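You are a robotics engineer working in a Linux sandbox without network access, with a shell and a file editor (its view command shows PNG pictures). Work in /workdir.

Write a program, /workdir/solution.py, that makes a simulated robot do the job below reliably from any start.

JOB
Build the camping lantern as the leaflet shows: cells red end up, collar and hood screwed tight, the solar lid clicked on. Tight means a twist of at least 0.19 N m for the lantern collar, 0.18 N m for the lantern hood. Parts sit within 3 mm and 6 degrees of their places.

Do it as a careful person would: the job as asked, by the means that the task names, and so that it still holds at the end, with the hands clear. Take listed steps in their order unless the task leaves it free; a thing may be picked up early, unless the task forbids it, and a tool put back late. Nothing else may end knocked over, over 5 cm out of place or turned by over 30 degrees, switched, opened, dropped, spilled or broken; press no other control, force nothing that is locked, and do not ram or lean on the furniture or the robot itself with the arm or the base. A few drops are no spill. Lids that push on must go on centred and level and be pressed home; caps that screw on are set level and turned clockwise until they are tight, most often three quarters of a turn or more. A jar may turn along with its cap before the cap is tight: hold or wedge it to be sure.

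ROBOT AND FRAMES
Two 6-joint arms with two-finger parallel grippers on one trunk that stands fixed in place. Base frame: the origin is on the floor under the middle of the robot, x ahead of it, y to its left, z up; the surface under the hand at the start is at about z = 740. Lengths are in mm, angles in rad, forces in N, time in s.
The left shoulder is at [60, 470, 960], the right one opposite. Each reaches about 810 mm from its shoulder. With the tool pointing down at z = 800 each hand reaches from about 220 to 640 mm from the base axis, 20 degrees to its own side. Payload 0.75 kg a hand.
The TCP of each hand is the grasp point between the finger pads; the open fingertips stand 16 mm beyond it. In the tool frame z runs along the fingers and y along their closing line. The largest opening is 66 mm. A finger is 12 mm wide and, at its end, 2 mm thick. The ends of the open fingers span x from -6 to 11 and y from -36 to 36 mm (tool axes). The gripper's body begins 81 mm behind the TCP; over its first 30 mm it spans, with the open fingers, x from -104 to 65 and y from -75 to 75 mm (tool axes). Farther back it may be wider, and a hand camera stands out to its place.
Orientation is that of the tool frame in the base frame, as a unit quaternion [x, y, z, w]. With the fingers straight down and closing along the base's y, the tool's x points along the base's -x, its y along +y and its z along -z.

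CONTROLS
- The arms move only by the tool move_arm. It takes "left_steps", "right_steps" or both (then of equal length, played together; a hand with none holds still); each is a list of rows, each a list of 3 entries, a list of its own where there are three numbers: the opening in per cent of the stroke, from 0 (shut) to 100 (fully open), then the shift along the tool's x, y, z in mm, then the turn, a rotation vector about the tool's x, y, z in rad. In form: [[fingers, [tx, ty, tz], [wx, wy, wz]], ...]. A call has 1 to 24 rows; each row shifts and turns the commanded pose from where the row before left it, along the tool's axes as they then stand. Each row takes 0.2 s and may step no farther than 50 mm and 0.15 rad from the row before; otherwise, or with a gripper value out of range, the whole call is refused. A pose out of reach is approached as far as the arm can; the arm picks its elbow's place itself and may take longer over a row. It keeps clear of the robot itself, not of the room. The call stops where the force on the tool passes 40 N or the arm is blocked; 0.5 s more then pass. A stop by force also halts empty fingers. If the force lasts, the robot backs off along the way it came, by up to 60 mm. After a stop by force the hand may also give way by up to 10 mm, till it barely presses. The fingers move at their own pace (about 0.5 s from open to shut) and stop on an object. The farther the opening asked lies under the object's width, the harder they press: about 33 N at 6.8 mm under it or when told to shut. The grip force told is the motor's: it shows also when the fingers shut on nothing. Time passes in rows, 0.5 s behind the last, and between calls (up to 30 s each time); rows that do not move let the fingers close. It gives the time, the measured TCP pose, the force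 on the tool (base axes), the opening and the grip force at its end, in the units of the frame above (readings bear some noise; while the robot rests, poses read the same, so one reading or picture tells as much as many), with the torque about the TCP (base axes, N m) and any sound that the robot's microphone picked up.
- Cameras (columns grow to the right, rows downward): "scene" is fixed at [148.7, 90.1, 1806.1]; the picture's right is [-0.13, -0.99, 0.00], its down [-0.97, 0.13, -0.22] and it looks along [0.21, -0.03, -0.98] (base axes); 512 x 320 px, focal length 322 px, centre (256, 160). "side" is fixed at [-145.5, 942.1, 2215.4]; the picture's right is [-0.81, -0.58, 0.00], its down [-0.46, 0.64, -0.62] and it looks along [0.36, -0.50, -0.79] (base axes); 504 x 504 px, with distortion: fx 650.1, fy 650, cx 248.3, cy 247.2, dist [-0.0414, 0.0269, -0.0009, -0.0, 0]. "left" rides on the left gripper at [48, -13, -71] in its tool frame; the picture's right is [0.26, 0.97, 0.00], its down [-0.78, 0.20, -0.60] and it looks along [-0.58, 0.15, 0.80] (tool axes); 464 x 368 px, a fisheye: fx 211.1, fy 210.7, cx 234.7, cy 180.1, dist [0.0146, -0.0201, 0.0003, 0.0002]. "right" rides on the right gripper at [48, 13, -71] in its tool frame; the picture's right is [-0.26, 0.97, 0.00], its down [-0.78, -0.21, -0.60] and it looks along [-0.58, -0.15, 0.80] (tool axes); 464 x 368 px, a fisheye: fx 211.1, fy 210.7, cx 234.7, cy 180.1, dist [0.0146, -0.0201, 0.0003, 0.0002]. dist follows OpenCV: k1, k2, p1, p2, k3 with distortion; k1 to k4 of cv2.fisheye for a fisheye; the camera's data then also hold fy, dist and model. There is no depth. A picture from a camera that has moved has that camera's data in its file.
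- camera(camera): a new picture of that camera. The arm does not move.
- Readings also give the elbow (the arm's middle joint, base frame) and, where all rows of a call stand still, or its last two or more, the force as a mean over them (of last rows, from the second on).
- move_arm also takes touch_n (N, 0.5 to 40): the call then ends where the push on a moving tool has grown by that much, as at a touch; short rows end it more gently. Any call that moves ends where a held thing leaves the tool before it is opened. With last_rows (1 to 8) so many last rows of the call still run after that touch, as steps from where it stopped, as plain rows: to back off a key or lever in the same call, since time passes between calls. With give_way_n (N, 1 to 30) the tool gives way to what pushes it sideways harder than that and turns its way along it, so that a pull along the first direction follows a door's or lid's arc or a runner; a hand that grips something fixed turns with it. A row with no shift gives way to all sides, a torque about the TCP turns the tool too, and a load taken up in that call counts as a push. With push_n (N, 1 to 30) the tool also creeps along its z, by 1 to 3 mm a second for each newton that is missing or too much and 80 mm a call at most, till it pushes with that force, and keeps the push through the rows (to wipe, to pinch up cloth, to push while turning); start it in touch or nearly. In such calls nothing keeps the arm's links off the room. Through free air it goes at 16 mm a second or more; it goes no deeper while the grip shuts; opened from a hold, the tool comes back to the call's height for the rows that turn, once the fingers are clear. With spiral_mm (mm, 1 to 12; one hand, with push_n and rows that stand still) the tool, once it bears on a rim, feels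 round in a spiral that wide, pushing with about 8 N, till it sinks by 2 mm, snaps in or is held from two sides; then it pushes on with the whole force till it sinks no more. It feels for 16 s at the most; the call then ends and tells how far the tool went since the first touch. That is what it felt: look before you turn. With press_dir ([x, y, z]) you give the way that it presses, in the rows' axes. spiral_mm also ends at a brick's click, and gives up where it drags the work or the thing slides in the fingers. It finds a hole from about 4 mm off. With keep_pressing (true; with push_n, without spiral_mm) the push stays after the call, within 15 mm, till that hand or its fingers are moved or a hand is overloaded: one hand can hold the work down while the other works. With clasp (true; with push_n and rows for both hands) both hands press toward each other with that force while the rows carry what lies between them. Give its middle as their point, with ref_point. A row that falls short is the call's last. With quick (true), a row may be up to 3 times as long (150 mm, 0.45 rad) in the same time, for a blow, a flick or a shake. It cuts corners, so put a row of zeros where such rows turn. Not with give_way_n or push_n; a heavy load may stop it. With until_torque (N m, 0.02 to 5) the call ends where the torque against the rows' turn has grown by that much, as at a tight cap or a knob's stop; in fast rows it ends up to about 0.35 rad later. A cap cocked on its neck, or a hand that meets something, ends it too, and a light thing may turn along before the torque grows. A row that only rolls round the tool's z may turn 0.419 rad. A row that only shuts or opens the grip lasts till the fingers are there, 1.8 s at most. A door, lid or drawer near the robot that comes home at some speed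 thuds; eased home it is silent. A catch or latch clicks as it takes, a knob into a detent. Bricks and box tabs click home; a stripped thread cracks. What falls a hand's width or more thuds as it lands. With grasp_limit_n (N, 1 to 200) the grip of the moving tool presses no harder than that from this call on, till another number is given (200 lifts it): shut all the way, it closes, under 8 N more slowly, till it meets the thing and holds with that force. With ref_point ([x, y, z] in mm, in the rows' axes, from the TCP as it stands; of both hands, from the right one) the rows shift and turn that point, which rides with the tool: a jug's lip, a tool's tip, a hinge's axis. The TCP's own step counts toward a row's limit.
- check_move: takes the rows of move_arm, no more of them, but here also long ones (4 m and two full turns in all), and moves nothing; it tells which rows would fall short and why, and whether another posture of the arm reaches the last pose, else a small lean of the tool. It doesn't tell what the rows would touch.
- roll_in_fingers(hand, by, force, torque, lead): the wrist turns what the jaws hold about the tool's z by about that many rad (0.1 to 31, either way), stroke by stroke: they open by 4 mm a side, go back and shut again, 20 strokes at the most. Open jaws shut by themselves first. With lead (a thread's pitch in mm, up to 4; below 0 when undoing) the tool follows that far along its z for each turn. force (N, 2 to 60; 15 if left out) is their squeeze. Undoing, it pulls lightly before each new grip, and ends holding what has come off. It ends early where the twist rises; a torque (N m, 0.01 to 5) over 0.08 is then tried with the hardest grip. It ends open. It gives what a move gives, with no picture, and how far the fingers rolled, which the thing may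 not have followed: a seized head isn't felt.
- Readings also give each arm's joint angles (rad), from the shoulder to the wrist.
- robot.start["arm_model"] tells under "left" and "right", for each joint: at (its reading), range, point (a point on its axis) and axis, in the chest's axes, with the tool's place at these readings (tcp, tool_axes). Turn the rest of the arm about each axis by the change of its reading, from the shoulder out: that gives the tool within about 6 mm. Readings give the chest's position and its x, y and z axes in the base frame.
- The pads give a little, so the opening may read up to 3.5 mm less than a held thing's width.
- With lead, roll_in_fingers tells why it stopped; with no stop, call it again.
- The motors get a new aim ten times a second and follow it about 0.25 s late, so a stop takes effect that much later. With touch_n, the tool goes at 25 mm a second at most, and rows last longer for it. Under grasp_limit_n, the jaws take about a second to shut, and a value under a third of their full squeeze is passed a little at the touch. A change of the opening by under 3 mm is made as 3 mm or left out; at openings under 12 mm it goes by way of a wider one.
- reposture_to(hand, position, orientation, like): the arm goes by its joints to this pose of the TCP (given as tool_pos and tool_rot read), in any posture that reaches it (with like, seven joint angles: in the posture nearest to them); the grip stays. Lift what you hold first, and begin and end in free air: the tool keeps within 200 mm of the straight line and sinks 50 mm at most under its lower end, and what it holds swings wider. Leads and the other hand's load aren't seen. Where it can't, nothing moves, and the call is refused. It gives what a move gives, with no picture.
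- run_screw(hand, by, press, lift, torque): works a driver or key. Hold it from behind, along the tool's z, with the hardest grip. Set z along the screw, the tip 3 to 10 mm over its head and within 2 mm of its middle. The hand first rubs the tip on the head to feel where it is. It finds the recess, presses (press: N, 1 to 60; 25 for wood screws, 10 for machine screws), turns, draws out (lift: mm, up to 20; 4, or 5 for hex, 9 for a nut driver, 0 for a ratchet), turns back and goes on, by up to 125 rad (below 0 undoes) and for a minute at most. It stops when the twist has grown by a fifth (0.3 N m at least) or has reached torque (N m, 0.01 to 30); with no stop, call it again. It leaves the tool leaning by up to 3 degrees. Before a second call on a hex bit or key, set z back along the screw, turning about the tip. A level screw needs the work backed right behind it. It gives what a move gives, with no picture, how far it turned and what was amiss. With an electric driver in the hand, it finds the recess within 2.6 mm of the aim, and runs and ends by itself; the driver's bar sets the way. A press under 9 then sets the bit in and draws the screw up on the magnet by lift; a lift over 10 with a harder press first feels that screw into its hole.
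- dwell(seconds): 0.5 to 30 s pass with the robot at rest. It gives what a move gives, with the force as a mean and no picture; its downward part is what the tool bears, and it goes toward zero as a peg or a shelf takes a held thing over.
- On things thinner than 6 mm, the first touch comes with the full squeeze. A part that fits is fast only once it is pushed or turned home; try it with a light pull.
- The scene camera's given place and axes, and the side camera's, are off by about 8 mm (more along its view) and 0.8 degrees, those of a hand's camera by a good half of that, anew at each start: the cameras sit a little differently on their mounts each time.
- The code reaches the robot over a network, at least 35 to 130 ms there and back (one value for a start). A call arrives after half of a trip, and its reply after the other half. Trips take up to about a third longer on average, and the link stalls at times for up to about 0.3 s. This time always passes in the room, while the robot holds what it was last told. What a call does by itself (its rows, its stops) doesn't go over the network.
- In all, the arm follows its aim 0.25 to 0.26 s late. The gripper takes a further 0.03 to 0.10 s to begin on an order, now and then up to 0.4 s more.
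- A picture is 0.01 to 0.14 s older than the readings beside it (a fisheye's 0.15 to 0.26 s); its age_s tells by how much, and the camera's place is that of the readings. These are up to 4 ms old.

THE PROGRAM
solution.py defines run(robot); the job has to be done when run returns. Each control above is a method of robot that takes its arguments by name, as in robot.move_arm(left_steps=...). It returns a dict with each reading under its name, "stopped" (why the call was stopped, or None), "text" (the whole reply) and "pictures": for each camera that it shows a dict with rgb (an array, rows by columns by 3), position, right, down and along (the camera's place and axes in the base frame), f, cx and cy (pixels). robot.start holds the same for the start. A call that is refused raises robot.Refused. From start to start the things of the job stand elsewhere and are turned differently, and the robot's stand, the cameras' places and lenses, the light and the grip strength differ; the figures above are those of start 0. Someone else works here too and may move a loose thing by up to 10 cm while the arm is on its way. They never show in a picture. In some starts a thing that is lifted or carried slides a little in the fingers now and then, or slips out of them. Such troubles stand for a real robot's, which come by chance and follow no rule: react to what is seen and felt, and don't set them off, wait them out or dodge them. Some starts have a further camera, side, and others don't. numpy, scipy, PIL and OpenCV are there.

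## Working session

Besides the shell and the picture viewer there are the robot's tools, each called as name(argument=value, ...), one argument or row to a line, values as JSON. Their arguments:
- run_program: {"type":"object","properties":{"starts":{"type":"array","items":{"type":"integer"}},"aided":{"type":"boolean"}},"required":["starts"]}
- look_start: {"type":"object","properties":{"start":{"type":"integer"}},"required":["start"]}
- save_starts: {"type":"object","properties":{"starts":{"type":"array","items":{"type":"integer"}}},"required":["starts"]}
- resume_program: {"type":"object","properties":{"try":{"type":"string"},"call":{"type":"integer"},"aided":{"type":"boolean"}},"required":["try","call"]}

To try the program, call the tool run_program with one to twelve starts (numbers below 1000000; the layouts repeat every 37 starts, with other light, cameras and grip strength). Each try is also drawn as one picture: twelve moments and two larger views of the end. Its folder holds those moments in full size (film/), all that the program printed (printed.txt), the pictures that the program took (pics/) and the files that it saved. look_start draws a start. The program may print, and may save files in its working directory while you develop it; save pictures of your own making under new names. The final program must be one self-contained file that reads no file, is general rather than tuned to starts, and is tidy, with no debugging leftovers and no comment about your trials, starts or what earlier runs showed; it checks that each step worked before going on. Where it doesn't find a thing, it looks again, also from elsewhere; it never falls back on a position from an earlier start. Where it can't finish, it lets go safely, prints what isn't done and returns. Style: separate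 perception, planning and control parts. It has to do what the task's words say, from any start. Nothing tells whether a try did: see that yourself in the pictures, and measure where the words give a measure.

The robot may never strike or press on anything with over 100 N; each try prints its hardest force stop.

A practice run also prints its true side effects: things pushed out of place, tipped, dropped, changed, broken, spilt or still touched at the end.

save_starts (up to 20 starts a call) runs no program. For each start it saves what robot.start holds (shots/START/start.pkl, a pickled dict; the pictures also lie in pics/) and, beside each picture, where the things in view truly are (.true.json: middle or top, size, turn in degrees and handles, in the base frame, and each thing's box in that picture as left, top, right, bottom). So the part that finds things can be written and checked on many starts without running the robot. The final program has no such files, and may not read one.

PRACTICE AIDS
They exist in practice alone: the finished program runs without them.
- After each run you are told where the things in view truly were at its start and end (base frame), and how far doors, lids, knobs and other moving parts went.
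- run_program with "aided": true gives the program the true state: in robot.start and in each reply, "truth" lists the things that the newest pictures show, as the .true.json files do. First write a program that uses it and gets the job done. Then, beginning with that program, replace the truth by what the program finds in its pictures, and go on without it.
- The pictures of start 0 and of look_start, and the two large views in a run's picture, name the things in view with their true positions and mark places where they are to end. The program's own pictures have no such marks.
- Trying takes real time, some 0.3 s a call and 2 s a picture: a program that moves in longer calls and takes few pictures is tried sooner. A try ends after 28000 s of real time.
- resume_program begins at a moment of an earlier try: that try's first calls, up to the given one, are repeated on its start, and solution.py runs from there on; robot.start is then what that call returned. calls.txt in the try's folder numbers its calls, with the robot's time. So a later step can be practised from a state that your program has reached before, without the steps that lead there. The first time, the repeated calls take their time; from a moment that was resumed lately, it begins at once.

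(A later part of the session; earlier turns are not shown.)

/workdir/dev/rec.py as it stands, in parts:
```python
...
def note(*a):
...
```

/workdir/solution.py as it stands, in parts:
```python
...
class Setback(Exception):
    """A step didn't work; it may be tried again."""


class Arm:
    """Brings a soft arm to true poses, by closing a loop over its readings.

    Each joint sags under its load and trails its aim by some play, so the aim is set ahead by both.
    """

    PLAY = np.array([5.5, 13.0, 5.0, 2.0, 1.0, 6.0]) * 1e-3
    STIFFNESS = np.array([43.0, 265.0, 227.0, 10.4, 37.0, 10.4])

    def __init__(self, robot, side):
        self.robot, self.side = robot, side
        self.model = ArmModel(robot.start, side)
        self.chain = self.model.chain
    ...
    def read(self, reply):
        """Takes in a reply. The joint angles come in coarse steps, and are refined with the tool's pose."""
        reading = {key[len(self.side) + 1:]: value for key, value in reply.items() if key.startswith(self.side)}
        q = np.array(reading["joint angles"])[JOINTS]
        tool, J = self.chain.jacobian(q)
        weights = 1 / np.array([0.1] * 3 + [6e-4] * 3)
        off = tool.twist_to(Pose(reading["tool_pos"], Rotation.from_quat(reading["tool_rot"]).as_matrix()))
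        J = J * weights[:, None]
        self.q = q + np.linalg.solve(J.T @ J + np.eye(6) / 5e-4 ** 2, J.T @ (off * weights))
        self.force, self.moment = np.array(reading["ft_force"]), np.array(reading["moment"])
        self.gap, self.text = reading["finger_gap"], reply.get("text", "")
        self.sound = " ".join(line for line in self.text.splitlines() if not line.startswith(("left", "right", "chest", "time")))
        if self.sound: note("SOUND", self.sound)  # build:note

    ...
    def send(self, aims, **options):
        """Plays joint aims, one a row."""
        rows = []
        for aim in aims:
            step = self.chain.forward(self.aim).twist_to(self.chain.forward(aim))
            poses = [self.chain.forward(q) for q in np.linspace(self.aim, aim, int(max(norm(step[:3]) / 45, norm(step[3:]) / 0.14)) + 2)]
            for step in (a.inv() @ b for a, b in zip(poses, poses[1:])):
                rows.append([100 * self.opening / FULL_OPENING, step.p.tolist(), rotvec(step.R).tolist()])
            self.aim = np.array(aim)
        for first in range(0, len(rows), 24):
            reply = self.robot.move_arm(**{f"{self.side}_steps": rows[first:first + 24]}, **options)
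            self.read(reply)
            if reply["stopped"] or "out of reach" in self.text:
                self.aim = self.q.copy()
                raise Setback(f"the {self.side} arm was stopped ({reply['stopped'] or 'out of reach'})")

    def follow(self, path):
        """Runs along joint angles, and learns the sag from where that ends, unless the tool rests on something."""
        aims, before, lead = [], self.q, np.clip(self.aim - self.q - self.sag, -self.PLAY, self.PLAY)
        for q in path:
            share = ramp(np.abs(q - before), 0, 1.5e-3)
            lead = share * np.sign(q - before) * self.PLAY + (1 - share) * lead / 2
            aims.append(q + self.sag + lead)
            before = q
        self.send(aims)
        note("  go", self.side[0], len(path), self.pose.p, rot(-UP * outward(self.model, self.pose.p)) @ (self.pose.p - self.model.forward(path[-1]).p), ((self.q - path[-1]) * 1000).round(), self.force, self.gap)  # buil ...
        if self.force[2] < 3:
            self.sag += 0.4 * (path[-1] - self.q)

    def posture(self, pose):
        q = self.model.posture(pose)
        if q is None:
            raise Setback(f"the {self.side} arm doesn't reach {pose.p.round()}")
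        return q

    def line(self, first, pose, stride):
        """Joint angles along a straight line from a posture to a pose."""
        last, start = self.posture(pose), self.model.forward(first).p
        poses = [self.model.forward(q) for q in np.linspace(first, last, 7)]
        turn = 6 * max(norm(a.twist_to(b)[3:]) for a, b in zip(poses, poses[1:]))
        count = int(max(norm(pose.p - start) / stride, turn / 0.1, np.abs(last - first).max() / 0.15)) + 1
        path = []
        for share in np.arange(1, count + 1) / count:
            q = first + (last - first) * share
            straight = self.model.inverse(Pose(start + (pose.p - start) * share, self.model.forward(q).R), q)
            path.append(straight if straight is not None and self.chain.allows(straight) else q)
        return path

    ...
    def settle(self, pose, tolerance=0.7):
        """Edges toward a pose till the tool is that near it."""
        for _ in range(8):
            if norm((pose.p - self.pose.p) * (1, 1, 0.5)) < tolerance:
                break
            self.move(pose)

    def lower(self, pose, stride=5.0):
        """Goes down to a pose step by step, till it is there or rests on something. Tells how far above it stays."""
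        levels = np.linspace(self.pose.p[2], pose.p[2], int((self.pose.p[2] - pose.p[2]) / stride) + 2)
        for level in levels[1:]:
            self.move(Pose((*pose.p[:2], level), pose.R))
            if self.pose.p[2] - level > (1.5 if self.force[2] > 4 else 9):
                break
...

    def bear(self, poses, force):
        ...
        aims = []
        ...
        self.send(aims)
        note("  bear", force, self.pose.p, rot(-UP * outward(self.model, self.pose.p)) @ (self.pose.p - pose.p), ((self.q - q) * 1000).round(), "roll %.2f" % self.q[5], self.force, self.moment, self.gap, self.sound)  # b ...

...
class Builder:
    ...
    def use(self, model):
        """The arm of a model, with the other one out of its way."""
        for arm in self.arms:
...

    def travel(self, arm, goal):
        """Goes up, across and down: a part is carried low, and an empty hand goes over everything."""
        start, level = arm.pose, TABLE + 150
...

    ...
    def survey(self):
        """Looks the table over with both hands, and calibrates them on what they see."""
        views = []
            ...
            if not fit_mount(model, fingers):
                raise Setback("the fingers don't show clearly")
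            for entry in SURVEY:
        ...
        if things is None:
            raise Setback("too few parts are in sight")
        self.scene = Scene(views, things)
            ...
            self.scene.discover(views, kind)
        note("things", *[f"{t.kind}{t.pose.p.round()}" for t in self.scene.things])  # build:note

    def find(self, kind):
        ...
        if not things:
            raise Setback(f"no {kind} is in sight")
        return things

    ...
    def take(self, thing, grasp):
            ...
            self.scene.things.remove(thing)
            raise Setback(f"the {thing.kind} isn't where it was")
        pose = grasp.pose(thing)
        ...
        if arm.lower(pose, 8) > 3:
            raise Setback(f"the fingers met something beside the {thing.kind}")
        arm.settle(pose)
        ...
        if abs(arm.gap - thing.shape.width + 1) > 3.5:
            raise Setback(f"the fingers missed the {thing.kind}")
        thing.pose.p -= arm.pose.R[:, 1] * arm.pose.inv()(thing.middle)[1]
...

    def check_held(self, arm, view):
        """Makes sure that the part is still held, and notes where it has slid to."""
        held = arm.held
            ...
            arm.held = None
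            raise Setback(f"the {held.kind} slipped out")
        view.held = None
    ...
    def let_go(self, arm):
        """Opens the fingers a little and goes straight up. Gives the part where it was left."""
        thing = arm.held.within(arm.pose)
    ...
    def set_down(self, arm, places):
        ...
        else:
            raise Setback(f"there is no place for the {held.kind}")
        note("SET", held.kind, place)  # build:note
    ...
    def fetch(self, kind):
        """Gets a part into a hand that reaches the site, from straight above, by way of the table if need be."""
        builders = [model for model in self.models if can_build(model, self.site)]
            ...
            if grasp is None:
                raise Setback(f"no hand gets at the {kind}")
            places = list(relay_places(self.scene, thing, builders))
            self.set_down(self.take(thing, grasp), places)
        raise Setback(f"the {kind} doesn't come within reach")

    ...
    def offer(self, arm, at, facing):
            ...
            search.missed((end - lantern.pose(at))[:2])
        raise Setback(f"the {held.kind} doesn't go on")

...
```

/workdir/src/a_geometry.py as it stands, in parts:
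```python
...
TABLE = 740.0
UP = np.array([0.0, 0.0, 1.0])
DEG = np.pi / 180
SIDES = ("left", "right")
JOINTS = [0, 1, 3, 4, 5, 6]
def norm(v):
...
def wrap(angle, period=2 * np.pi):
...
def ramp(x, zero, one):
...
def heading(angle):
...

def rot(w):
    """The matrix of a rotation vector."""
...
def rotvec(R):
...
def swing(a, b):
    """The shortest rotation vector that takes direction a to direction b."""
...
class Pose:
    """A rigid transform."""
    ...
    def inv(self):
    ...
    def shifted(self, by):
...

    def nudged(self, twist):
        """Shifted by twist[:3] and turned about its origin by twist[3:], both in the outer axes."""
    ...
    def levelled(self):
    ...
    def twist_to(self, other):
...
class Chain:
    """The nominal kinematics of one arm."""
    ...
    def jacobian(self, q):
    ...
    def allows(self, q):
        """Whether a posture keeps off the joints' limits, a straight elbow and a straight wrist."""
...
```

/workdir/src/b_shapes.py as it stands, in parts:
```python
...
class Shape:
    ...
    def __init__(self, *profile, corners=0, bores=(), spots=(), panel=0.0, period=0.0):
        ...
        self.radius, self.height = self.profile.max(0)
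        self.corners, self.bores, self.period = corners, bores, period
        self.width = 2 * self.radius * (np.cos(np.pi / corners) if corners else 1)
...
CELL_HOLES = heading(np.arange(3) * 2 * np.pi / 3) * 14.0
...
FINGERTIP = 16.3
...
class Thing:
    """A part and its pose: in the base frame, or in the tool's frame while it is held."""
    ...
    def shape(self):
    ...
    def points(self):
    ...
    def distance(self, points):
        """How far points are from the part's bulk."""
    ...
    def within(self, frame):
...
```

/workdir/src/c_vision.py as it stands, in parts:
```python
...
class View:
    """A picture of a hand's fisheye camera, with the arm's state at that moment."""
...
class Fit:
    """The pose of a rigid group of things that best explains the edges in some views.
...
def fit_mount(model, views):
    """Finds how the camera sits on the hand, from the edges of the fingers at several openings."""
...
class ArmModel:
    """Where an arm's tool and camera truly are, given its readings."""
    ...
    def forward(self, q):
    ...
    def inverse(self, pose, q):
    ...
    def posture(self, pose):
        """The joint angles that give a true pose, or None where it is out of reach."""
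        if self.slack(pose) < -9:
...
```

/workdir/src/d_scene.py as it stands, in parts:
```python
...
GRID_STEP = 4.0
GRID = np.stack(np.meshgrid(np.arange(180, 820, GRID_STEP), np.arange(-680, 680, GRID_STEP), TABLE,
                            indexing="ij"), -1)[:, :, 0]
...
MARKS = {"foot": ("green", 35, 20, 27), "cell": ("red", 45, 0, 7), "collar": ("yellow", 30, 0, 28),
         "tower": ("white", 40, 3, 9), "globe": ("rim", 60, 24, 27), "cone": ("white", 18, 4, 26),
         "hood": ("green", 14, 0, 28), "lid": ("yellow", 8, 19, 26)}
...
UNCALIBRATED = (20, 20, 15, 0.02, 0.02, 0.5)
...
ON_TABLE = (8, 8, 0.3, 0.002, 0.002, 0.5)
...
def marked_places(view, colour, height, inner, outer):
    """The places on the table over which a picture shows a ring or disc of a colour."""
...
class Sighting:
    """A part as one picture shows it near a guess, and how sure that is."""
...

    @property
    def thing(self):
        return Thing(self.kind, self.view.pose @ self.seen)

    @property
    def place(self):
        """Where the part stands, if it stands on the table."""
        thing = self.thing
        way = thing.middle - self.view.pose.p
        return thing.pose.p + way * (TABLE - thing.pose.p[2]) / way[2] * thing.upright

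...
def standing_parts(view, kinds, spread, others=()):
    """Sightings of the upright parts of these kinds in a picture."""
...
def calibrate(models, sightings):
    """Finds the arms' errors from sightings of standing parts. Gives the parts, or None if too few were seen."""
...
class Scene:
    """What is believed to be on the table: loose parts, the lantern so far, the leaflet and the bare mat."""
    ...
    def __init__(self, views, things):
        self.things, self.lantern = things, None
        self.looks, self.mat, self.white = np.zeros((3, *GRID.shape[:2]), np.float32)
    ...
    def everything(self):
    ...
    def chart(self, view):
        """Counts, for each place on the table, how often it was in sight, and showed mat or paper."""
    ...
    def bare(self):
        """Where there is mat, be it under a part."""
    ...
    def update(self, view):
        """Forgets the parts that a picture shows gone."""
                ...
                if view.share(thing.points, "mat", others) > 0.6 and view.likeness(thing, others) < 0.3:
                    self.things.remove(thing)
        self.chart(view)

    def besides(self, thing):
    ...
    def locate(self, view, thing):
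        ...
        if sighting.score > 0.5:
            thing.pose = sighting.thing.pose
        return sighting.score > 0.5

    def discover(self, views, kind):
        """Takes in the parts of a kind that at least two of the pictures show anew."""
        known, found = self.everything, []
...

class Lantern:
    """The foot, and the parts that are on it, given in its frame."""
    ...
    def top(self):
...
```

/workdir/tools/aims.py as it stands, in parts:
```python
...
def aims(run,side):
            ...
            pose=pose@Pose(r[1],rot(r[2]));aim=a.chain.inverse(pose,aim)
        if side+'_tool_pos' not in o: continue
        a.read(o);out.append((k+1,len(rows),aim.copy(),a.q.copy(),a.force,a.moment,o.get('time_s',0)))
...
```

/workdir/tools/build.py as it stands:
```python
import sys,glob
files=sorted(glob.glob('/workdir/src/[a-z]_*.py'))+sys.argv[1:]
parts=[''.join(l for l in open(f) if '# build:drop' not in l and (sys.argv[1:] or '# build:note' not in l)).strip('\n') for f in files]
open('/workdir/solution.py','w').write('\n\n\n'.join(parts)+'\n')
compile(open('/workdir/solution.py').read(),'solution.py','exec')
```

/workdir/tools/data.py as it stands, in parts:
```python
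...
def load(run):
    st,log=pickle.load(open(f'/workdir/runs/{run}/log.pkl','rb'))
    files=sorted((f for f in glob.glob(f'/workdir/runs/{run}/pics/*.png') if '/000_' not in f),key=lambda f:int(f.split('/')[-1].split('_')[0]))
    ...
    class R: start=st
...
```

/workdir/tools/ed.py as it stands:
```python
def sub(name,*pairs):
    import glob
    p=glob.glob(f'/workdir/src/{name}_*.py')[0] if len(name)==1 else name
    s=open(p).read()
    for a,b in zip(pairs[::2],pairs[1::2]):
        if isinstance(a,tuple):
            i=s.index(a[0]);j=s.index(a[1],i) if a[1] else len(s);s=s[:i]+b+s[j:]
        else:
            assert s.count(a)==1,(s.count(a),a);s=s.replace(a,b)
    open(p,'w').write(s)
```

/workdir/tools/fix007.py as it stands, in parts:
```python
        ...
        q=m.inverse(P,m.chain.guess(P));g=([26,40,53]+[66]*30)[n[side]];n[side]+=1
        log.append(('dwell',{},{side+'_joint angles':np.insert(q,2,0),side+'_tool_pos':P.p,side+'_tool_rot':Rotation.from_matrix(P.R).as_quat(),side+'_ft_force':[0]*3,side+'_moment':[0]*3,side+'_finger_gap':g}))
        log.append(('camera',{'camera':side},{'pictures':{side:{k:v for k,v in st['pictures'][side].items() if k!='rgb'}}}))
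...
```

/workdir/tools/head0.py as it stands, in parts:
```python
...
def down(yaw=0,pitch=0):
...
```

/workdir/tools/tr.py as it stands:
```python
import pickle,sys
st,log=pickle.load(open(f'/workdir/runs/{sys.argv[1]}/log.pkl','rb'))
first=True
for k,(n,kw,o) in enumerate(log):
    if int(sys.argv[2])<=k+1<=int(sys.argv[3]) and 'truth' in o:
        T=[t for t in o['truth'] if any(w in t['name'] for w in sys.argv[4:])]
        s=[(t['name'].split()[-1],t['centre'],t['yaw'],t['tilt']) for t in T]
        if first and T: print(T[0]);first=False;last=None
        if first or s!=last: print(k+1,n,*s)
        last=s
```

```bash
cd /workdir/tools && cat > t.py <<'E'
from data import *
o=[]
for s in range(37):
    st=pickle.load(open(f'/workdir/shots/{s}/start.pkl','rb'))
    for side in SIDES: o.append(rotvec(np.diag([-1.,1,-1])@Chain(st,side).tool.R.T)*1e3)
o=np.array(o);print(o[::2].mean(0),o[1::2].mean(0),abs(o).max(0))
D=pickle.load(open('sag.pkl','rb'))
keys=sorted({x[:2] for x in D})
X=[];Y=[];Js=[]
for key in keys:
    st,log=pickle.load(open(f'/workdir/runs/{key[0]}/log.pkl','rb'));ch=Chain(st,key[1])
    r0=rotvec(np.diag([-1.,1,-1])@ch.tool.R.T)
    for x in D:
        if x[:2]!=key or abs(x[2]).max()>0.08: continue
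        tool,J=ch.jacobian(x[5]);A=np.eye(6);A[:3,3:]=np.cross(np.eye(3),tool.p-ch.tool.p).T
        B=-np.linalg.solve(J,A)*1e3;F=x[4];G=np.zeros((6,4));G[1,0]=F[1,1];G[2,1]=F[2,1];G[3,2]=F[3,2];G[4,3]=F[4,2]
        X.append(np.c_[B[:,:3],np.diag(np.clip(x[3]/1e-3,-1,1)),G]);Y.append(x[2]*1e3-B[:,3:]@r0);Js.append(J)
X=np.concatenate(X);Y=np.concatenate(Y)
for cols in (list(range(13)),list(range(9)),[2,3,4,5,6,7,8,9,10]):
    w=np.linalg.lstsq(X[:,cols],Y,rcond=None)[0]
    print('res',(Y-X[:,cols]@w).reshape(-1,6).std(0),(Y-X[:,cols]@w).reshape(-1,6).mean(0),w)
print(F,ch.axes)
E
python3 t.py
```

```text
[-14.84 -15.19   2.93] [ 16.7  -13.56  -5.14] [21.65 21.9   8.95]
res [3.81 9.1  9.01 3.27 7.31 5.98] [-1.93 -0.16 -0.12  0.96 -0.44 -0.42] [ 1.06  0.05  9.08  4.48 12.55  5.02  0.79  0.27  3.34 53.34  8.05  2.81 -8.07]
res [ 3.82 12.28 10.63  3.36  8.46  5.93] [ -4.82 -11.86  -5.5    0.93  -6.1   -3.17] [ 3.07 -0.    4.    4.67  4.02  2.38  0.85  4.58  3.58]
res [3.86 9.27 9.26 3.27 7.59 5.96] [-0.38 -0.22 -0.07  0.86 -0.81  1.16] [ 9.64  4.39 12.42  4.98  0.82  0.57  3.27 59.23 -6.36]
[[ 0.    0.    0.    0.    0.  ]
 [-0.26 -0.56  0.07 -0.19 -0.98]
 [-0.   -0.3   0.07 -0.19 -0.98]
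 [ 0.    0.    0.02  0.98 -0.19]
 [ 0.   -0.    0.07 -0.19 -0.98]
 [ 0.   -0.    0.   -0.07 -0.01]] [[ 0.    0.    1.  ]
 [-0.82  0.57  0.  ]
 [-0.82  0.57  0.  ]
 [ 0.57  0.82 -0.09]
 [-0.82  0.57  0.  ]
 [-0.02 -0.02 -1.  ]]
```

```bash
cd /workdir/tools && cat > t.py <<'E'
from data import *
for run in ['010_start35','010_start7','010_start13']:
    st,log=pickle.load(open(f'/workdir/runs/{run}/log.pkl','rb'))
    for k in range(200,len(log)):
        p,c=log[k-1][2],log[k][2]
        for s in SIDES:
            if s+'_finger_gap' in p and s+'_finger_gap' in c and p[s+'_finger_force']>10 and c[s+'_finger_force']<10:
                f=lambda o:np.array([t['centre'] for t in o['truth'] if 'foot' in t['name']]+[[0,0,0]])[0][:2]
                print(run[4:],k+1,s[0],p[s+'_finger_gap'],p[s+'_finger_force'],np.subtract(c[s+'_tool_pos'],p[s+'_tool_pos']),p[s+'_ft_force'],f(c)-f(p))
E
python3 t.py
```

```text
start35 226 l 12.7 32.7 [ 0.4 -0.4  0.1] [0.0, 0.0, -0.1] [0. 0.]
start35 258 l 12.5 33.2 [0.6 0.6 0.4] [0.9, -1.0, -0.8] [0. 0.]
start35 297 l 12.7 32.3 [ 0.4 -1.5 -0.2] [-1.7, 2.8, -1.0] [0. 0.]
start35 342 l 56.6 32.3 [-0.1 -0.3 -1.7] [1.0, -2.0, 0.7] [0. 0.]
start35 364 l 56.5 33.0 [0.1 0.1 0.1] [1.0, -3.1, -0.3] [0. 0.]
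start35 394 l 56.1 32.5 [ 0.2 -1.   0.2] [-2.2, 4.6, -2.3] [-1.  0.]
start35 447 l 17.3 33.4 [-0.2 -0.6  0.6] [-2.1, 2.7, -0.5] [0. 0.]
start35 485 l 52.2 33.1 [ 0.  -0.4  0.2] [-1.2, 0.4, -0.3] [0. 0.]
start35 531 l 52.7 33.0 [0. 0. 0.] [-0.4, 0.1, -0.5] [0. 0.]
start35 571 r 51.1 32.5 [0.9 1.5 0.2] [-2.5, -3.5, -1.4] [0. 0.]
start35 605 l 56.9 32.8 [-0.9 -0.2  0.3] [-0.3, 1.2, 0.1] [0. 0.]
start35 650 l 55.7 32.5 [0.2 0.  0.2] [-0.4, -0.4, 2.8] [0. 0.]
start35 670 l 55.4 33.0 [ 0.  -0.7  0.2] [-1.5, 3.8, -3.3] [ 0. -1.]
start35 695 l 55.3 32.1 [-0.2  0.3 -0.2] [0.5, 0.1, -1.5] [2. 6.]
start35 714 l 55.3 32.5 [-0.2 -0.2  0.2] [-0.6, 1.3, -1.4] [-2.  1.]
start7 229 l 12.5 31.3 [ 0.2 -0.5  0. ] [0.4, 1.2, -0.5] [0. 0.]
start7 276 l 12.5 30.9 [ 0.2 -0.2 -0.1] [1.2, -4.2, 0.0] [0. 0.]
start7 331 l 57.0 30.9 [ 0.2 -0.3  0. ] [0.9, -0.9, 1.3] [0. 0.]
start7 351 l 55.7 31.1 [-0.1  0.   0.2] [-0.4, -0.6, -0.9] [1. 0.]
start7 386 l 55.7 27.3 [0.2 0.1 0. ] [1.3, -1.9, 0.0] [0. 0.]
start7 430 l 17.3 31.2 [-0.1 -0.2  0. ] [0.5, -0.9, 0.1] [-1.  0.]
start7 482 r 52.8 31.1 [0.1 0.1 0. ] [1.4, 2.7, 1.6] [0. 0.]
start7 521 r 51.2 30.7 [0.1 0.1 0.1] [2.1, 3.2, 3.0] [0. 0.]
start7 577 l 56.0 30.7 [-0.2  0.   0.2] [0.0, 0.1, 2.3] [0. 0.]
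start7 598 l 56.6 30.8 [-0.3 -0.6  0.3] [-1.3, 1.0, -0.7] [0. 0.]
start7 617 l 56.3 30.6 [-0.1 -0.3  0.1] [-2.9, 5.0, -3.0] [0. 0.]
start7 637 l 56.6 31.3 [-0.2 -0.3  0. ] [1.0, -1.3, 1.3] [0. 0.]
start7 672 l 56.3 29.9 [0.5 0.8 0.1] [-2.0, 3.6, 0.2] [0. 0.]
start13 226 l 12.6 33.4 [ 0.8 -1.4  0. ] [-1.3, 2.0, -1.4] [0. 0.]
start13 270 r 12.6 33.2 [0. 0. 0.] [1.2, 0.7, -0.5] [0. 0.]
start13 321 r 55.9 33.0 [1.7 1.4 0.3] [-2.4, -4.9, -1.4] [1. 2.]
start13 347 r 56.8 33.0 [ 0.7  0.9 -0.1] [-0.5, -2.0, 0.9] [0. 0.]
start13 377 r 55.6 29.4 [-0.1  0.3  0.3] [-2.5, -5.2, 0.0] [ 0. -1.]
start13 411 r 17.3 33.2 [0.  0.  0.1] [-0.8, 1.7, 0.0] [0. 0.]
start13 467 r 17.3 32.5 [ 0.5  0.6 -0.9] [0.0, -0.7, 1.1] [0. 0.]
start13 520 r 51.9 33.0 [-0.1  0.1  0.1] [0.5, 1.6, 2.8] [0. 0.]
start13 560 r 51.0 33.0 [-0.1  0.2  0.2] [-1.4, -3.0, -0.2] [0. 0.]
```

```bash
cd /workdir && python3 tools/show.py 010_start7 368 385 foot collar | cut -c1-110; python3 tools/show.py 010_start35 376 392 foot collar| cut -c1-110;  python3 tools/show.py 010_start13 360 375 foot collar| cut -c1-110
```

```text
368 F 5 335.1 4.9 804.5 r 1.21 Fz 8 Mz 0.10 57.0 | foot 329 3 760 y121 t0 | coll 329 3 824 y69 t0
369 F 5 334.3 5.5 804.4 r 0.69 Fz 8 Mz 0.10 57.0 | foot 328 4 760 y118 t0 | coll 329 4 824 y39 t0
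370 F 5 335.8 9.5 804.1 r 0.19 Fz 11 Mz 0.24 57.0 | foot 329 8 760 y106 t0 | coll 330 8 823 y10 t0
371 F 5 343.5 13.8 804.0 r -0.33 Fz 9 Mz 0.33 57.0 | foot 337 12 760 y84 t0 | coll 337 12 823 y-19 t0
372 F 10 343.6 13.8 803.9 r -0.34 Fz 16 Mz 0.21 57.0 | foot 337 12 760 y84 t0 | coll 337 12 823 y-20 t0
373 F 10 343.8 13.6 803.9 r -0.41 Fz 16 Mz 0.34 57.0 | foot 337 12 760 y83 t0 | coll 338 12 823 y-24 t0
374 F 10 343.9 13.5 803.9 r -0.48 Fz 15 Mz 0.35 57.0 | foot 338 12 760 y82 t0 | coll 338 12 823 y-28 t0
375 F 15 343.9 13.3 803.8 r -0.49 Fz 18 Mz 0.37 57.0 | foot 338 12 760 y81 t0 | coll 338 12 823 y-28 t0
376 F 15 343.9 13.2 803.7 r -0.57 Fz 19 Mz 0.36 57.0 | foot 338 12 760 y80 t0 | coll 338 12 823 y-32 t0
377 F 15 343.8 13.0 801.7 r -0.64 Fz 18 Mz 0.42 57.0 | foot 338 12 760 y80 t0 | coll 338 12 823 y-33 t0
378 F 20 343.9 12.8 800.8 r -0.66 Fz 22 Mz 0.13 57.0 | foot 338 12 760 y79 t0 | coll 338 12 823 y-34 t0
379 F 20 344.0 12.8 798.2 r -0.73 Fz 21 Mz 0.27 56.3 | foot 338 12 760 y79 t0 | coll 338 11 823 y-34 t0
380 F 20 344.1 12.7 797.6 r -0.80 Fz 22 Mz 0.45 56.0 | foot 338 11 760 y78 t0 | coll 338 11 823 y-35 t0
381 F 25 344.3 12.6 797.5 r -0.81 Fz 29 Mz 0.10 56.0 | foot 338 11 760 y77 t0 | coll 338 11 823 y-36 t0
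382 F 25 344.5 11.6 797.3 r -0.87 Fz 30 Mz 0.52 55.7 | foot 338 11 760 y75 t0 | coll 338 10 823 y-38 t0
383 F 25 344.6 11.3 797.3 r -0.95 Fz 24 Mz 0.68 55.7 | foot 338 10 760 y71 t0 | coll 338 10 823 y-42 t0
384 F 0 344.4 11.2 797.5 r -0.96 Fz 2 Mz -0.10 55.7 | foot 338 10 760 y71 t0 | coll 338 10 823 y-42 t0
385 F 0 344.4 11.2 797.5 r -0.96 Fz 0 Mz 0.05 55.7 | foot 338 10 760 y71 t0 | coll 338 10 823 y-42 t0
376 F 5 301.2 -18.2 804.0 r 1.13 Fz 7 Mz 0.07 56.3 | foot 302 -17 760 y-46 t0 | coll 302 -17 824 y32 t0
377 F 5 301.1 -18.7 803.9 r 0.61 Fz 7 Mz 0.07 56.3 | foot 302 -17 760 y-47 t0 | coll 302 -17 824 y3 t0
378 F 5 302.4 -14.8 804.0 r 0.10 Fz 9 Mz 0.23 56.3 | foot 303 -12 760 y-61 t1 | coll 304 -12 824 y-27 t1
379 F 5 313.0 -10.8 803.9 r -0.41 Fz 10 Mz 0.19 56.3 | foot 315 -7 760 y-90 t1 | coll 315 -8 824 y-56 t1
380 F 10 313.1 -11.0 803.9 r -0.42 Fz 14 Mz 0.15 56.3 | foot 315 -7 760 y-90 t1 | coll 315 -8 823 y-56 t1
381 F 10 313.6 -11.2 803.8 r -0.49 Fz 15 Mz 0.28 56.3 | foot 315 -8 760 y-91 t1 | coll 316 -8 823 y-60 t1
382 F 10 314.1 -11.2 803.8 r -0.56 Fz 14 Mz 0.29 56.3 | foot 316 -8 760 y-93 t1 | coll 316 -8 823 y-64 t1
383 F 15 314.4 -11.2 803.8 r -0.58 Fz 18 Mz 0.22 56.3 | foot 316 -8 760 y-94 t1 | coll 317 -8 823 y-65 t1
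384 F 15 314.6 -11.0 803.8 r -0.66 Fz 19 Mz 0.27 56.3 | foot 317 -8 760 y-95 t1 | coll 317 -8 823 y-69 t1
385 F 15 315.3 -10.8 803.6 r -0.73 Fz 20 Mz 0.38 56.3 | foot 317 -7 760 y-98 t1 | coll 318 -8 823 y-73 t1
386 F 20 315.3 -10.9 803.6 r -0.74 Fz 23 Mz 0.24 56.3 | foot 318 -7 760 y-98 t1 | coll 318 -8 823 y-74 t1
387 F 20 315.0 -10.7 802.7 r -0.80 Fz 22 Mz 0.36 56.4 | foot 317 -7 760 y-99 t0 | coll 318 -8 823 y-77 t0
388 F 20 314.9 -10.8 802.3 r -0.88 Fz 21 Mz 0.50 56.2 | foot 318 -8 760 y-100 t0 | coll 318 -8 823 y-82 t0
389 F 25 315.2 -11.1 802.4 r -0.89 Fz 26 Mz 0.28 56.1 | foot 318 -8 760 y-101 t0 | coll 318 -8 823 y-82 t0
390 F 25 314.9 -11.3 802.2 r -0.96 Fz 25 Mz 0.65 56.1 | foot 317 -8 760 y-104 t0 | coll 317 -8 823 y-86 t0
391 F 25 315.3 -11.9 801.9 r -1.03 Fz 25 Mz 0.60 56.1 | foot 318 -9 760 y-108 t0 | coll 318 -9 823 y-90 t0
392 F 0 314.7 -10.7 802.9 r -1.04 Fz -2 Mz -0.07 56.1 | foot 318 -8 761 y-109 t0 | coll 318 -8 824 y-90 t0
360 F 5 310.5 2.0 806.4 r -0.59 Fz 8 Mz 0.13 56.8 | foot 309 2 760 y-166 t1 | coll 309 2 824 y66 t1
361 F 5 308.1 0.3 805.9 r -0.08 Fz 10 Mz 0.19 56.8 | foot 306 0 760 y-178 t1 | coll 306 0 823 y37 t1
362 F 5 303.1 4.1 805.5 r 0.43 Fz 8 Mz 0.30 56.8 | foot 300 4 760 y161 t0 | coll 300 4 823 y8 t0
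363 F 10 303.3 4.3 805.4 r 0.44 Fz 16 Mz 0.09 56.8 | foot 300 4 760 y161 t0 | coll 300 4 823 y7 t0
364 F 10 303.3 4.5 805.4 r 0.51 Fz 15 Mz 0.40 56.8 | foot 300 4 760 y160 t0 | coll 301 5 823 y4 t0
365 F 10 303.3 4.5 805.3 r 0.58 Fz 15 Mz 0.44 56.8 | foot 300 5 760 y159 t0 | coll 300 5 823 y-1 t0
366 F 15 303.4 4.7 805.1 r 0.60 Fz 20 Mz 0.25 56.8 | foot 300 5 760 y158 t0 | coll 301 5 823 y-1 t0
367 F 15 303.4 4.6 804.2 r 0.67 Fz 18 Mz 0.44 56.4 | foot 301 5 760 y158 t0 | coll 301 5 823 y-3 t0
368 F 15 303.8 4.4 804.1 r 0.74 Fz 17 Mz 0.56 56.4 | foot 301 5 760 y154 t0 | coll 301 5 823 y-7 t0
369 F 20 303.8 4.2 804.0 r 0.75 Fz 22 Mz 0.23 56.4 | foot 301 5 760 y153 t0 | coll 301 4 823 y-8 t0
370 F 20 304.2 4.1 803.0 r 0.82 Fz 21 Mz 0.52 55.8 | foot 301 4 760 y152 t0 | coll 301 4 823 y-9 t0
371 F 20 304.7 4.0 802.9 r 0.90 Fz 24 Mz 0.69 55.8 | foot 301 4 760 y148 t0 | coll 301 4 823 y-13 t0
372 F 25 304.7 4.0 802.9 r 0.91 Fz 26 Mz 0.35 55.8 | foot 301 4 760 y147 t0 | coll 301 4 823 y-14 t0
373 F 25 304.7 3.8 802.5 r 0.98 Fz 28 Mz 0.66 55.6 | foot 302 4 760 y144 t0 | coll 301 4 823 y-17 t0
374 F 25 304.8 3.4 802.2 r 1.06 Fz 29 Mz 0.68 55.8 | foot 301 4 760 y140 t0 | coll 301 4 823 y-21 t0
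375 F 0 304.7 2.7 803.2 r 1.07 Fz -0 Mz -0.05 55.6 | foot 301 3 760 y139 t0 | coll 301 3 824 y-22 t0
```

```bash
cd /workdir && python3 tools/tr.py 009_start35 1 500 hood | tail -n +2; python3 tools/tr.py 010_start35 1 590 hood | tail -n +2; python3 tools/show.py 010_start35 575 600
```

```text
1 move_arm ('hood', [376.0, 22.0, 749.0], 171.0, 0)
361 move_arm ('hood', [433.0, 17.0, 749.0], 175.0, 0)
1 move_arm ('hood', [376.0, 22.0, 749.0], 171.0, 0)
575 lantern 0.6 174 [-0.18 -0.45 0.09 0. -0. -0.06] [314.85 -8.28 740.61]
575 LEFT cone 0.93 [ -0. 0.37 107.85]
576 TAKE hood left [374.11 21.34 739.91] 229.99 36.0 4.28
580 locate hood 0.93333334 0.93 [-0.16 -0.25 -0.25]
592 gap hood 56.9
594 held 0.81 121 [12.2 0.12 16.4 ] [12.5 -0.13 16.46] [-0.58 -0. -0.81]
595 SET hood [416. 76. 740.]
598 inhand 0.95 123 [-0.31 0.17 0.4 -0.02 -0.38 0.3 ] [0.11 0.09 0.18 0.01 0. 0.01]
```

```bash
cd /workdir && cat > src/f_control.py <<'E'
from e_planning import *  # build:drop


# ======================================================================================
# Control
# ======================================================================================

class Setback(Exception):
    """A step didn't work; it may be tried again."""


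class Arm:
    """Brings a soft arm to true poses, by closing a loop over its readings.

    Each joint sags under its load and trails its aim by some play, so the aim is set ahead by both.
    """

    PLAY = np.array([5.0, 13.0, 5.0, 1.5, 0.5, 5.0]) * 1e-3
    STIFFNESS = np.array([43.0, 265.0, 227.0, 10.4, 37.0, 10.4])
    DROOP = np.array([0, 5.5e-5, 0, 0, 0, 0])  # per mm of the tool's lever about each joint
    TIGHT = 0.28  # half as much again as the leaflet asks, since the reading is rough

    def __init__(self, robot, side):
        self.robot, self.side = robot, side
        self.model = ArmModel(robot.start, side)
        self.chain = self.model.chain
        # At the start the hand is told to point straight down, and hangs a little under its aim.
        told = self.chain.tool.nudged(np.r_[9 * UP, swing(self.chain.tool.axis, -UP)])
        self.aim = self.chain.inverse(told, self.chain.at)
        self.bias = np.zeros(6)
        self.opening = FULL_OPENING
        self.held = None
        self.read(robot.start)

    def read(self, reply):
        """Takes in a reply. The joint angles come in coarse steps, and are refined with the tool's pose."""
        reading = {key[len(self.side) + 1:]: value for key, value in reply.items() if key.startswith(self.side)}
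        q = np.array(reading["joint angles"])[JOINTS]
        tool, J = self.chain.jacobian(q)
        weights = 1 / np.array([0.1] * 3 + [6e-4] * 3)
        off = tool.twist_to(Pose(reading["tool_pos"], Rotation.from_quat(reading["tool_rot"]).as_matrix()))
        J = J * weights[:, None]
        self.q = q + np.linalg.solve(J.T @ J + np.eye(6) / 5e-4 ** 2, J.T @ (off * weights))
        self.force, self.moment = np.array(reading["ft_force"]), np.array(reading["moment"])
        self.gap, self.text = reading["finger_gap"], reply.get("text", "")
        sound = " ".join(line for line in self.text.splitlines() if not line.startswith(("left", "right", "chest", "time")))  # build:note
        if sound: note("SOUND", sound)  # build:note

    @property
    def pose(self):
        return self.model.forward(self.q)

    def grips(self, thing):
        """Whether the fingers are shut on something as wide as the thing."""
        return self.opening == 0 and -5.5 < self.gap - thing.shape.width < 3.5

    def sag(self, q):
        return self.bias + self.DROOP * self.chain.jacobian(q)[1][2]

    def send(self, aims, openings=None):
        """Plays joint aims, each in as few rows as it takes."""
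        rows = []
        for aim, self.opening in zip(aims, openings or [self.opening] * len(aims)):
            way = self.chain.forward(self.aim).twist_to(self.chain.forward(aim))
            count = int(max(norm(way[:3]) / 45, norm(way[3:]) / 0.14)) + 1
            poses = [self.chain.forward(q) for q in np.linspace(self.aim, aim, count + 1)]
            for step in (a.inv() @ b for a, b in zip(poses, poses[1:])):
                rows.append([100 * self.opening / FULL_OPENING, step.p.tolist(), rotvec(step.R).tolist()])
            self.aim = np.array(aim)
        for first in range(0, len(rows), 24):
            reply = self.robot.move_arm(**{f"{self.side}_steps": rows[first:first + 24]})
            self.read(reply)
            if reply["stopped"] or "out of reach" in self.text:
                self.aim = self.q.copy()
                raise Setback(f"the {self.side} arm was stopped ({reply['stopped'] or 'out of reach'})")

    def follow(self, path):
        """Runs along joint angles, and learns the sag from where that ends, unless the tool rests on something."""
        aims, before, lead = [], self.q, np.clip(self.aim - self.q - self.sag(self.q), -self.PLAY, self.PLAY)
        for q in path:
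            share = ramp(np.abs(q - before), 0, 1.5e-3)
            lead = share * np.sign(q - before) * self.PLAY + (1 - share) * lead / 2
            aims.append(q + self.sag(q) + lead)
            before = q
        self.send(aims)
        note("  go", self.side[0], len(path), self.pose.p, rot(-UP * outward(self.model, self.pose.p)) @ (self.pose.p - self.model.forward(path[-1]).p), ((self.q - path[-1]) * 1000).round(), self.force, self.gap, (self.bias * 1000).round())  # build:note
        if self.force[2] < 3:
            self.bias += 0.3 * np.clip(path[-1] - self.q, -0.01, 0.01)

    def posture(self, pose):
        q = self.model.posture(pose)
        if q is None:
            raise Setback(f"the {self.side} arm doesn't reach {pose.p.round()}")
        return q

    def line(self, first, pose, stride):
        """Joint angles along a straight line from a posture to a pose."""
        last, start = self.posture(pose), self.model.forward(first).p
        poses = [self.model.forward(q) for q in np.linspace(first, last, 7)]
        turn = 6 * max(norm(a.twist_to(b)[3:]) for a, b in zip(poses, poses[1:]))
        count = int(max(norm(pose.p - start) / stride, turn / 0.12, np.abs(last - first).max() / 0.15)) + 1
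        path = []
        for share in np.arange(1, count + 1) / count:
            q = first + (last - first) * share
            straight = self.model.inverse(Pose(start + (pose.p - start) * share, self.model.forward(q).R), q)
            path.append(straight if straight is not None and self.chain.allows(straight) else q)
        return path

    def move(self, *poses, stride=25.0):
        path = [self.q]
        for pose in poses:
            path += self.line(path[-1], pose, stride)
        self.follow(path[1:])

    def rise(self, level):
        self.move(within_reach(self.model, self.pose.at_level(level)), stride=8)

    def settle(self, pose, tolerance=0.7):
        """Edges toward a pose till the tool is that near it."""
        for _ in range(8):
            if norm((pose.p - self.pose.p) * (1, 1, 0.4)) < tolerance:
                break
            self.move(pose)

    def lower(self, pose, stride=5.0):
        """Goes down to a pose step by step, till it is there or rests on something. Tells how far above it stays."""
        count = int(abs(self.pose.p[2] - pose.p[2]) / stride) + 1
        for level in np.linspace(self.pose.p[2], pose.p[2], count + 1)[1:]:
            self.move(pose.at_level(level))
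            if self.pose.p[2] - level > (1.5 if self.force[2] > 4 else 9):
                break
        return self.pose.p[2] - pose.p[2]

    def bear(self, poses, force):
        """Runs through poses at the level where the tool rests, pressing straight down with about that force."""
        aims, q = [], self.q
        for pose in poses:
            q = self.model.inverse(pose.at_level(self.pose.p[2]), q)
            if q is None:
                raise Setback(f"the {self.side} arm doesn't reach {pose.p.round()}")
            torque = -force * self.chain.jacobian(q)[1][2] / 1000
            aims.append(q + self.sag(q) + torque / self.STIFFNESS + np.clip(torque / 0.5, -1, 1) * self.PLAY)
        self.send(aims)
        note("  bear", force, self.pose.p, rot(-UP * outward(self.model, self.pose.p)) @ (self.pose.p - pose.p), ((self.q - q) * 1000).round(), "roll %.2f" % self.q[5], self.force, self.moment, self.gap)  # build:note

    def relax(self):
        self.bear([self.pose], 0)

    def press(self, pose, most):
        """Presses ever harder on what the tool rests on, till that clicks. Tells whether it did."""
        level, clicked = self.pose.p[2], False
        for force in np.arange(6, most + 1, 3):
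            self.bear([pose], force)
            clicked = "click" in self.text
            if clicked or self.pose.p[2] < level - 8 or norm((self.pose.p - pose.p)[:2]) > 6:
                break
        self.relax()
        return clicked

    def screw(self, pose, twists):
        """Turns the held cap clockwise for one stroke. Tells whether it got tight.

        Pressing on the cap keeps the lantern from turning along. The twists felt on this cap are added to the
        list; the first of them are those of the free thread and the wrist's own friction.
        """
        axis, turned, snug = pose(self.held.pose.p), 0.0, 0
        while turned < STROKE and snug < 24 and norm(self.pose.p - pose.p) < 8 and self.grips(self.held):
            rising = len(twists) > 3 and np.mean(twists[-2:]) - np.median(twists[:10]) > 0.05
            snug = snug + 1 if rising else 0
            angles = np.minimum(turned + np.array([0.08] if rising else [0.13, 0.26, 0.39]), STROKE)
            self.bear([pose.turned(-UP * angle, axis) for angle in angles], min(10 + 1.5 * snug, 19))
            turned = angles[-1]
            twists.append(self.moment[2])
            if max(np.mean(twists[-2:]), twists[-1] - 0.06) - np.median(twists[:10]) > self.TIGHT:
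                return True
        return False

    def grip(self, opening):
        self.send([self.aim] * 4, [opening] * 4)

    def release(self, opening):
        """Stops pushing, and eases the fingers open."""
        self.relax()
        self.send([self.aim] * 12, np.repeat(np.clip(self.gap + np.array([-3, 1, 4, 99]), 0, opening), 3).tolist())
        self.held = None

    def look(self):
        self.read(self.robot.dwell(seconds=0.5))
        picture = self.robot.camera(camera=self.side)["pictures"][self.side]
        return View(picture, self.model, self.q, self.gap, self.held)
E
cat > src/e_planning.py <<'E'
from d_scene import *  # build:drop

# ======================================================================================
# Planning
# ======================================================================================

# How high over a part's underside the TCP takes it.
GRIP_HEIGHT = {"foot": 30, "cell": 42, "collar": 34, "tower": 33, "globe": 56, "cone": 27, "hood": 20.5, "lid": 19.3}
# How high over the table a part's underside is: where it enters the lantern, where it may be let go, and at last.
MOUTH = {"cell": 40, "collar": 40, "tower": 136, "globe": 67, "cone": 136, "hood": 136, "lid": 145}
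LODGED = {"cell": 21, "collar": 35, "tower": 67, "globe": 61, "cone": 110, "hood": 130, "lid": 141}
SEAT = {"cell": 4, "collar": 30.3, "tower": 67, "globe": 60.7, "cone": 109, "hood": 127, "lid": 141}
FULL_OPENING = 66.0
STROKE = 5.3
CEILING = TABLE + 260


def tool_pose(position, facing, lean=0.0):
    """The tool with its camera facing that way, and its fingers leaning that much ahead of straight down."""
    return Pose(position, rot(UP * facing) @ rot([0, -lean, 0]) @ np.diag([-1.0, 1.0, -1.0]))


def outward(model, place):
    """The direction from an arm's shoulder to a place."""
    return bearing(place - model.chain.shoulder)


def within_reach(model, pose):
    """The pose, drawn toward the shoulder as far as need be."""
    return pose.shifted(heading(outward(model, pose.p)) * 1.2 * min(model.slack(pose) + 6, 0))


def opening_for(thing):
    return min(2 * thing.shape.radius + 16, FULL_OPENING)


def hover_height(*things):
    """How high the TCP is while the fingertips are well over these things."""
    return max(thing.points[:, 2].max() for thing in things) + FINGERTIP + 18


def hand_boxes(opening):
    """Boxes round a finger, the gripper's body and its camera mounts, as corners in the tool's axes, y mirrored."""
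    y = opening / 2
    return np.array([((-5, y, 6), (10, y + 6, FINGERTIP)), ((-10, y + 1, -8), (13, y + 12, 6)),
                     ((-21, y + 2, -36), (19, y + 24, -8)), ((-28, y + 5, -75), (29, y + 40, -36)),
                     ((-36, 0, -130), (36, 75, -78)), ((-104, 0, -140), (-30, 38, -76)),
                     ((30, 0, -120), (66, 32, -60)), ((-40, 0, -230), (40, 45, -130))], float)


class Obstacles:
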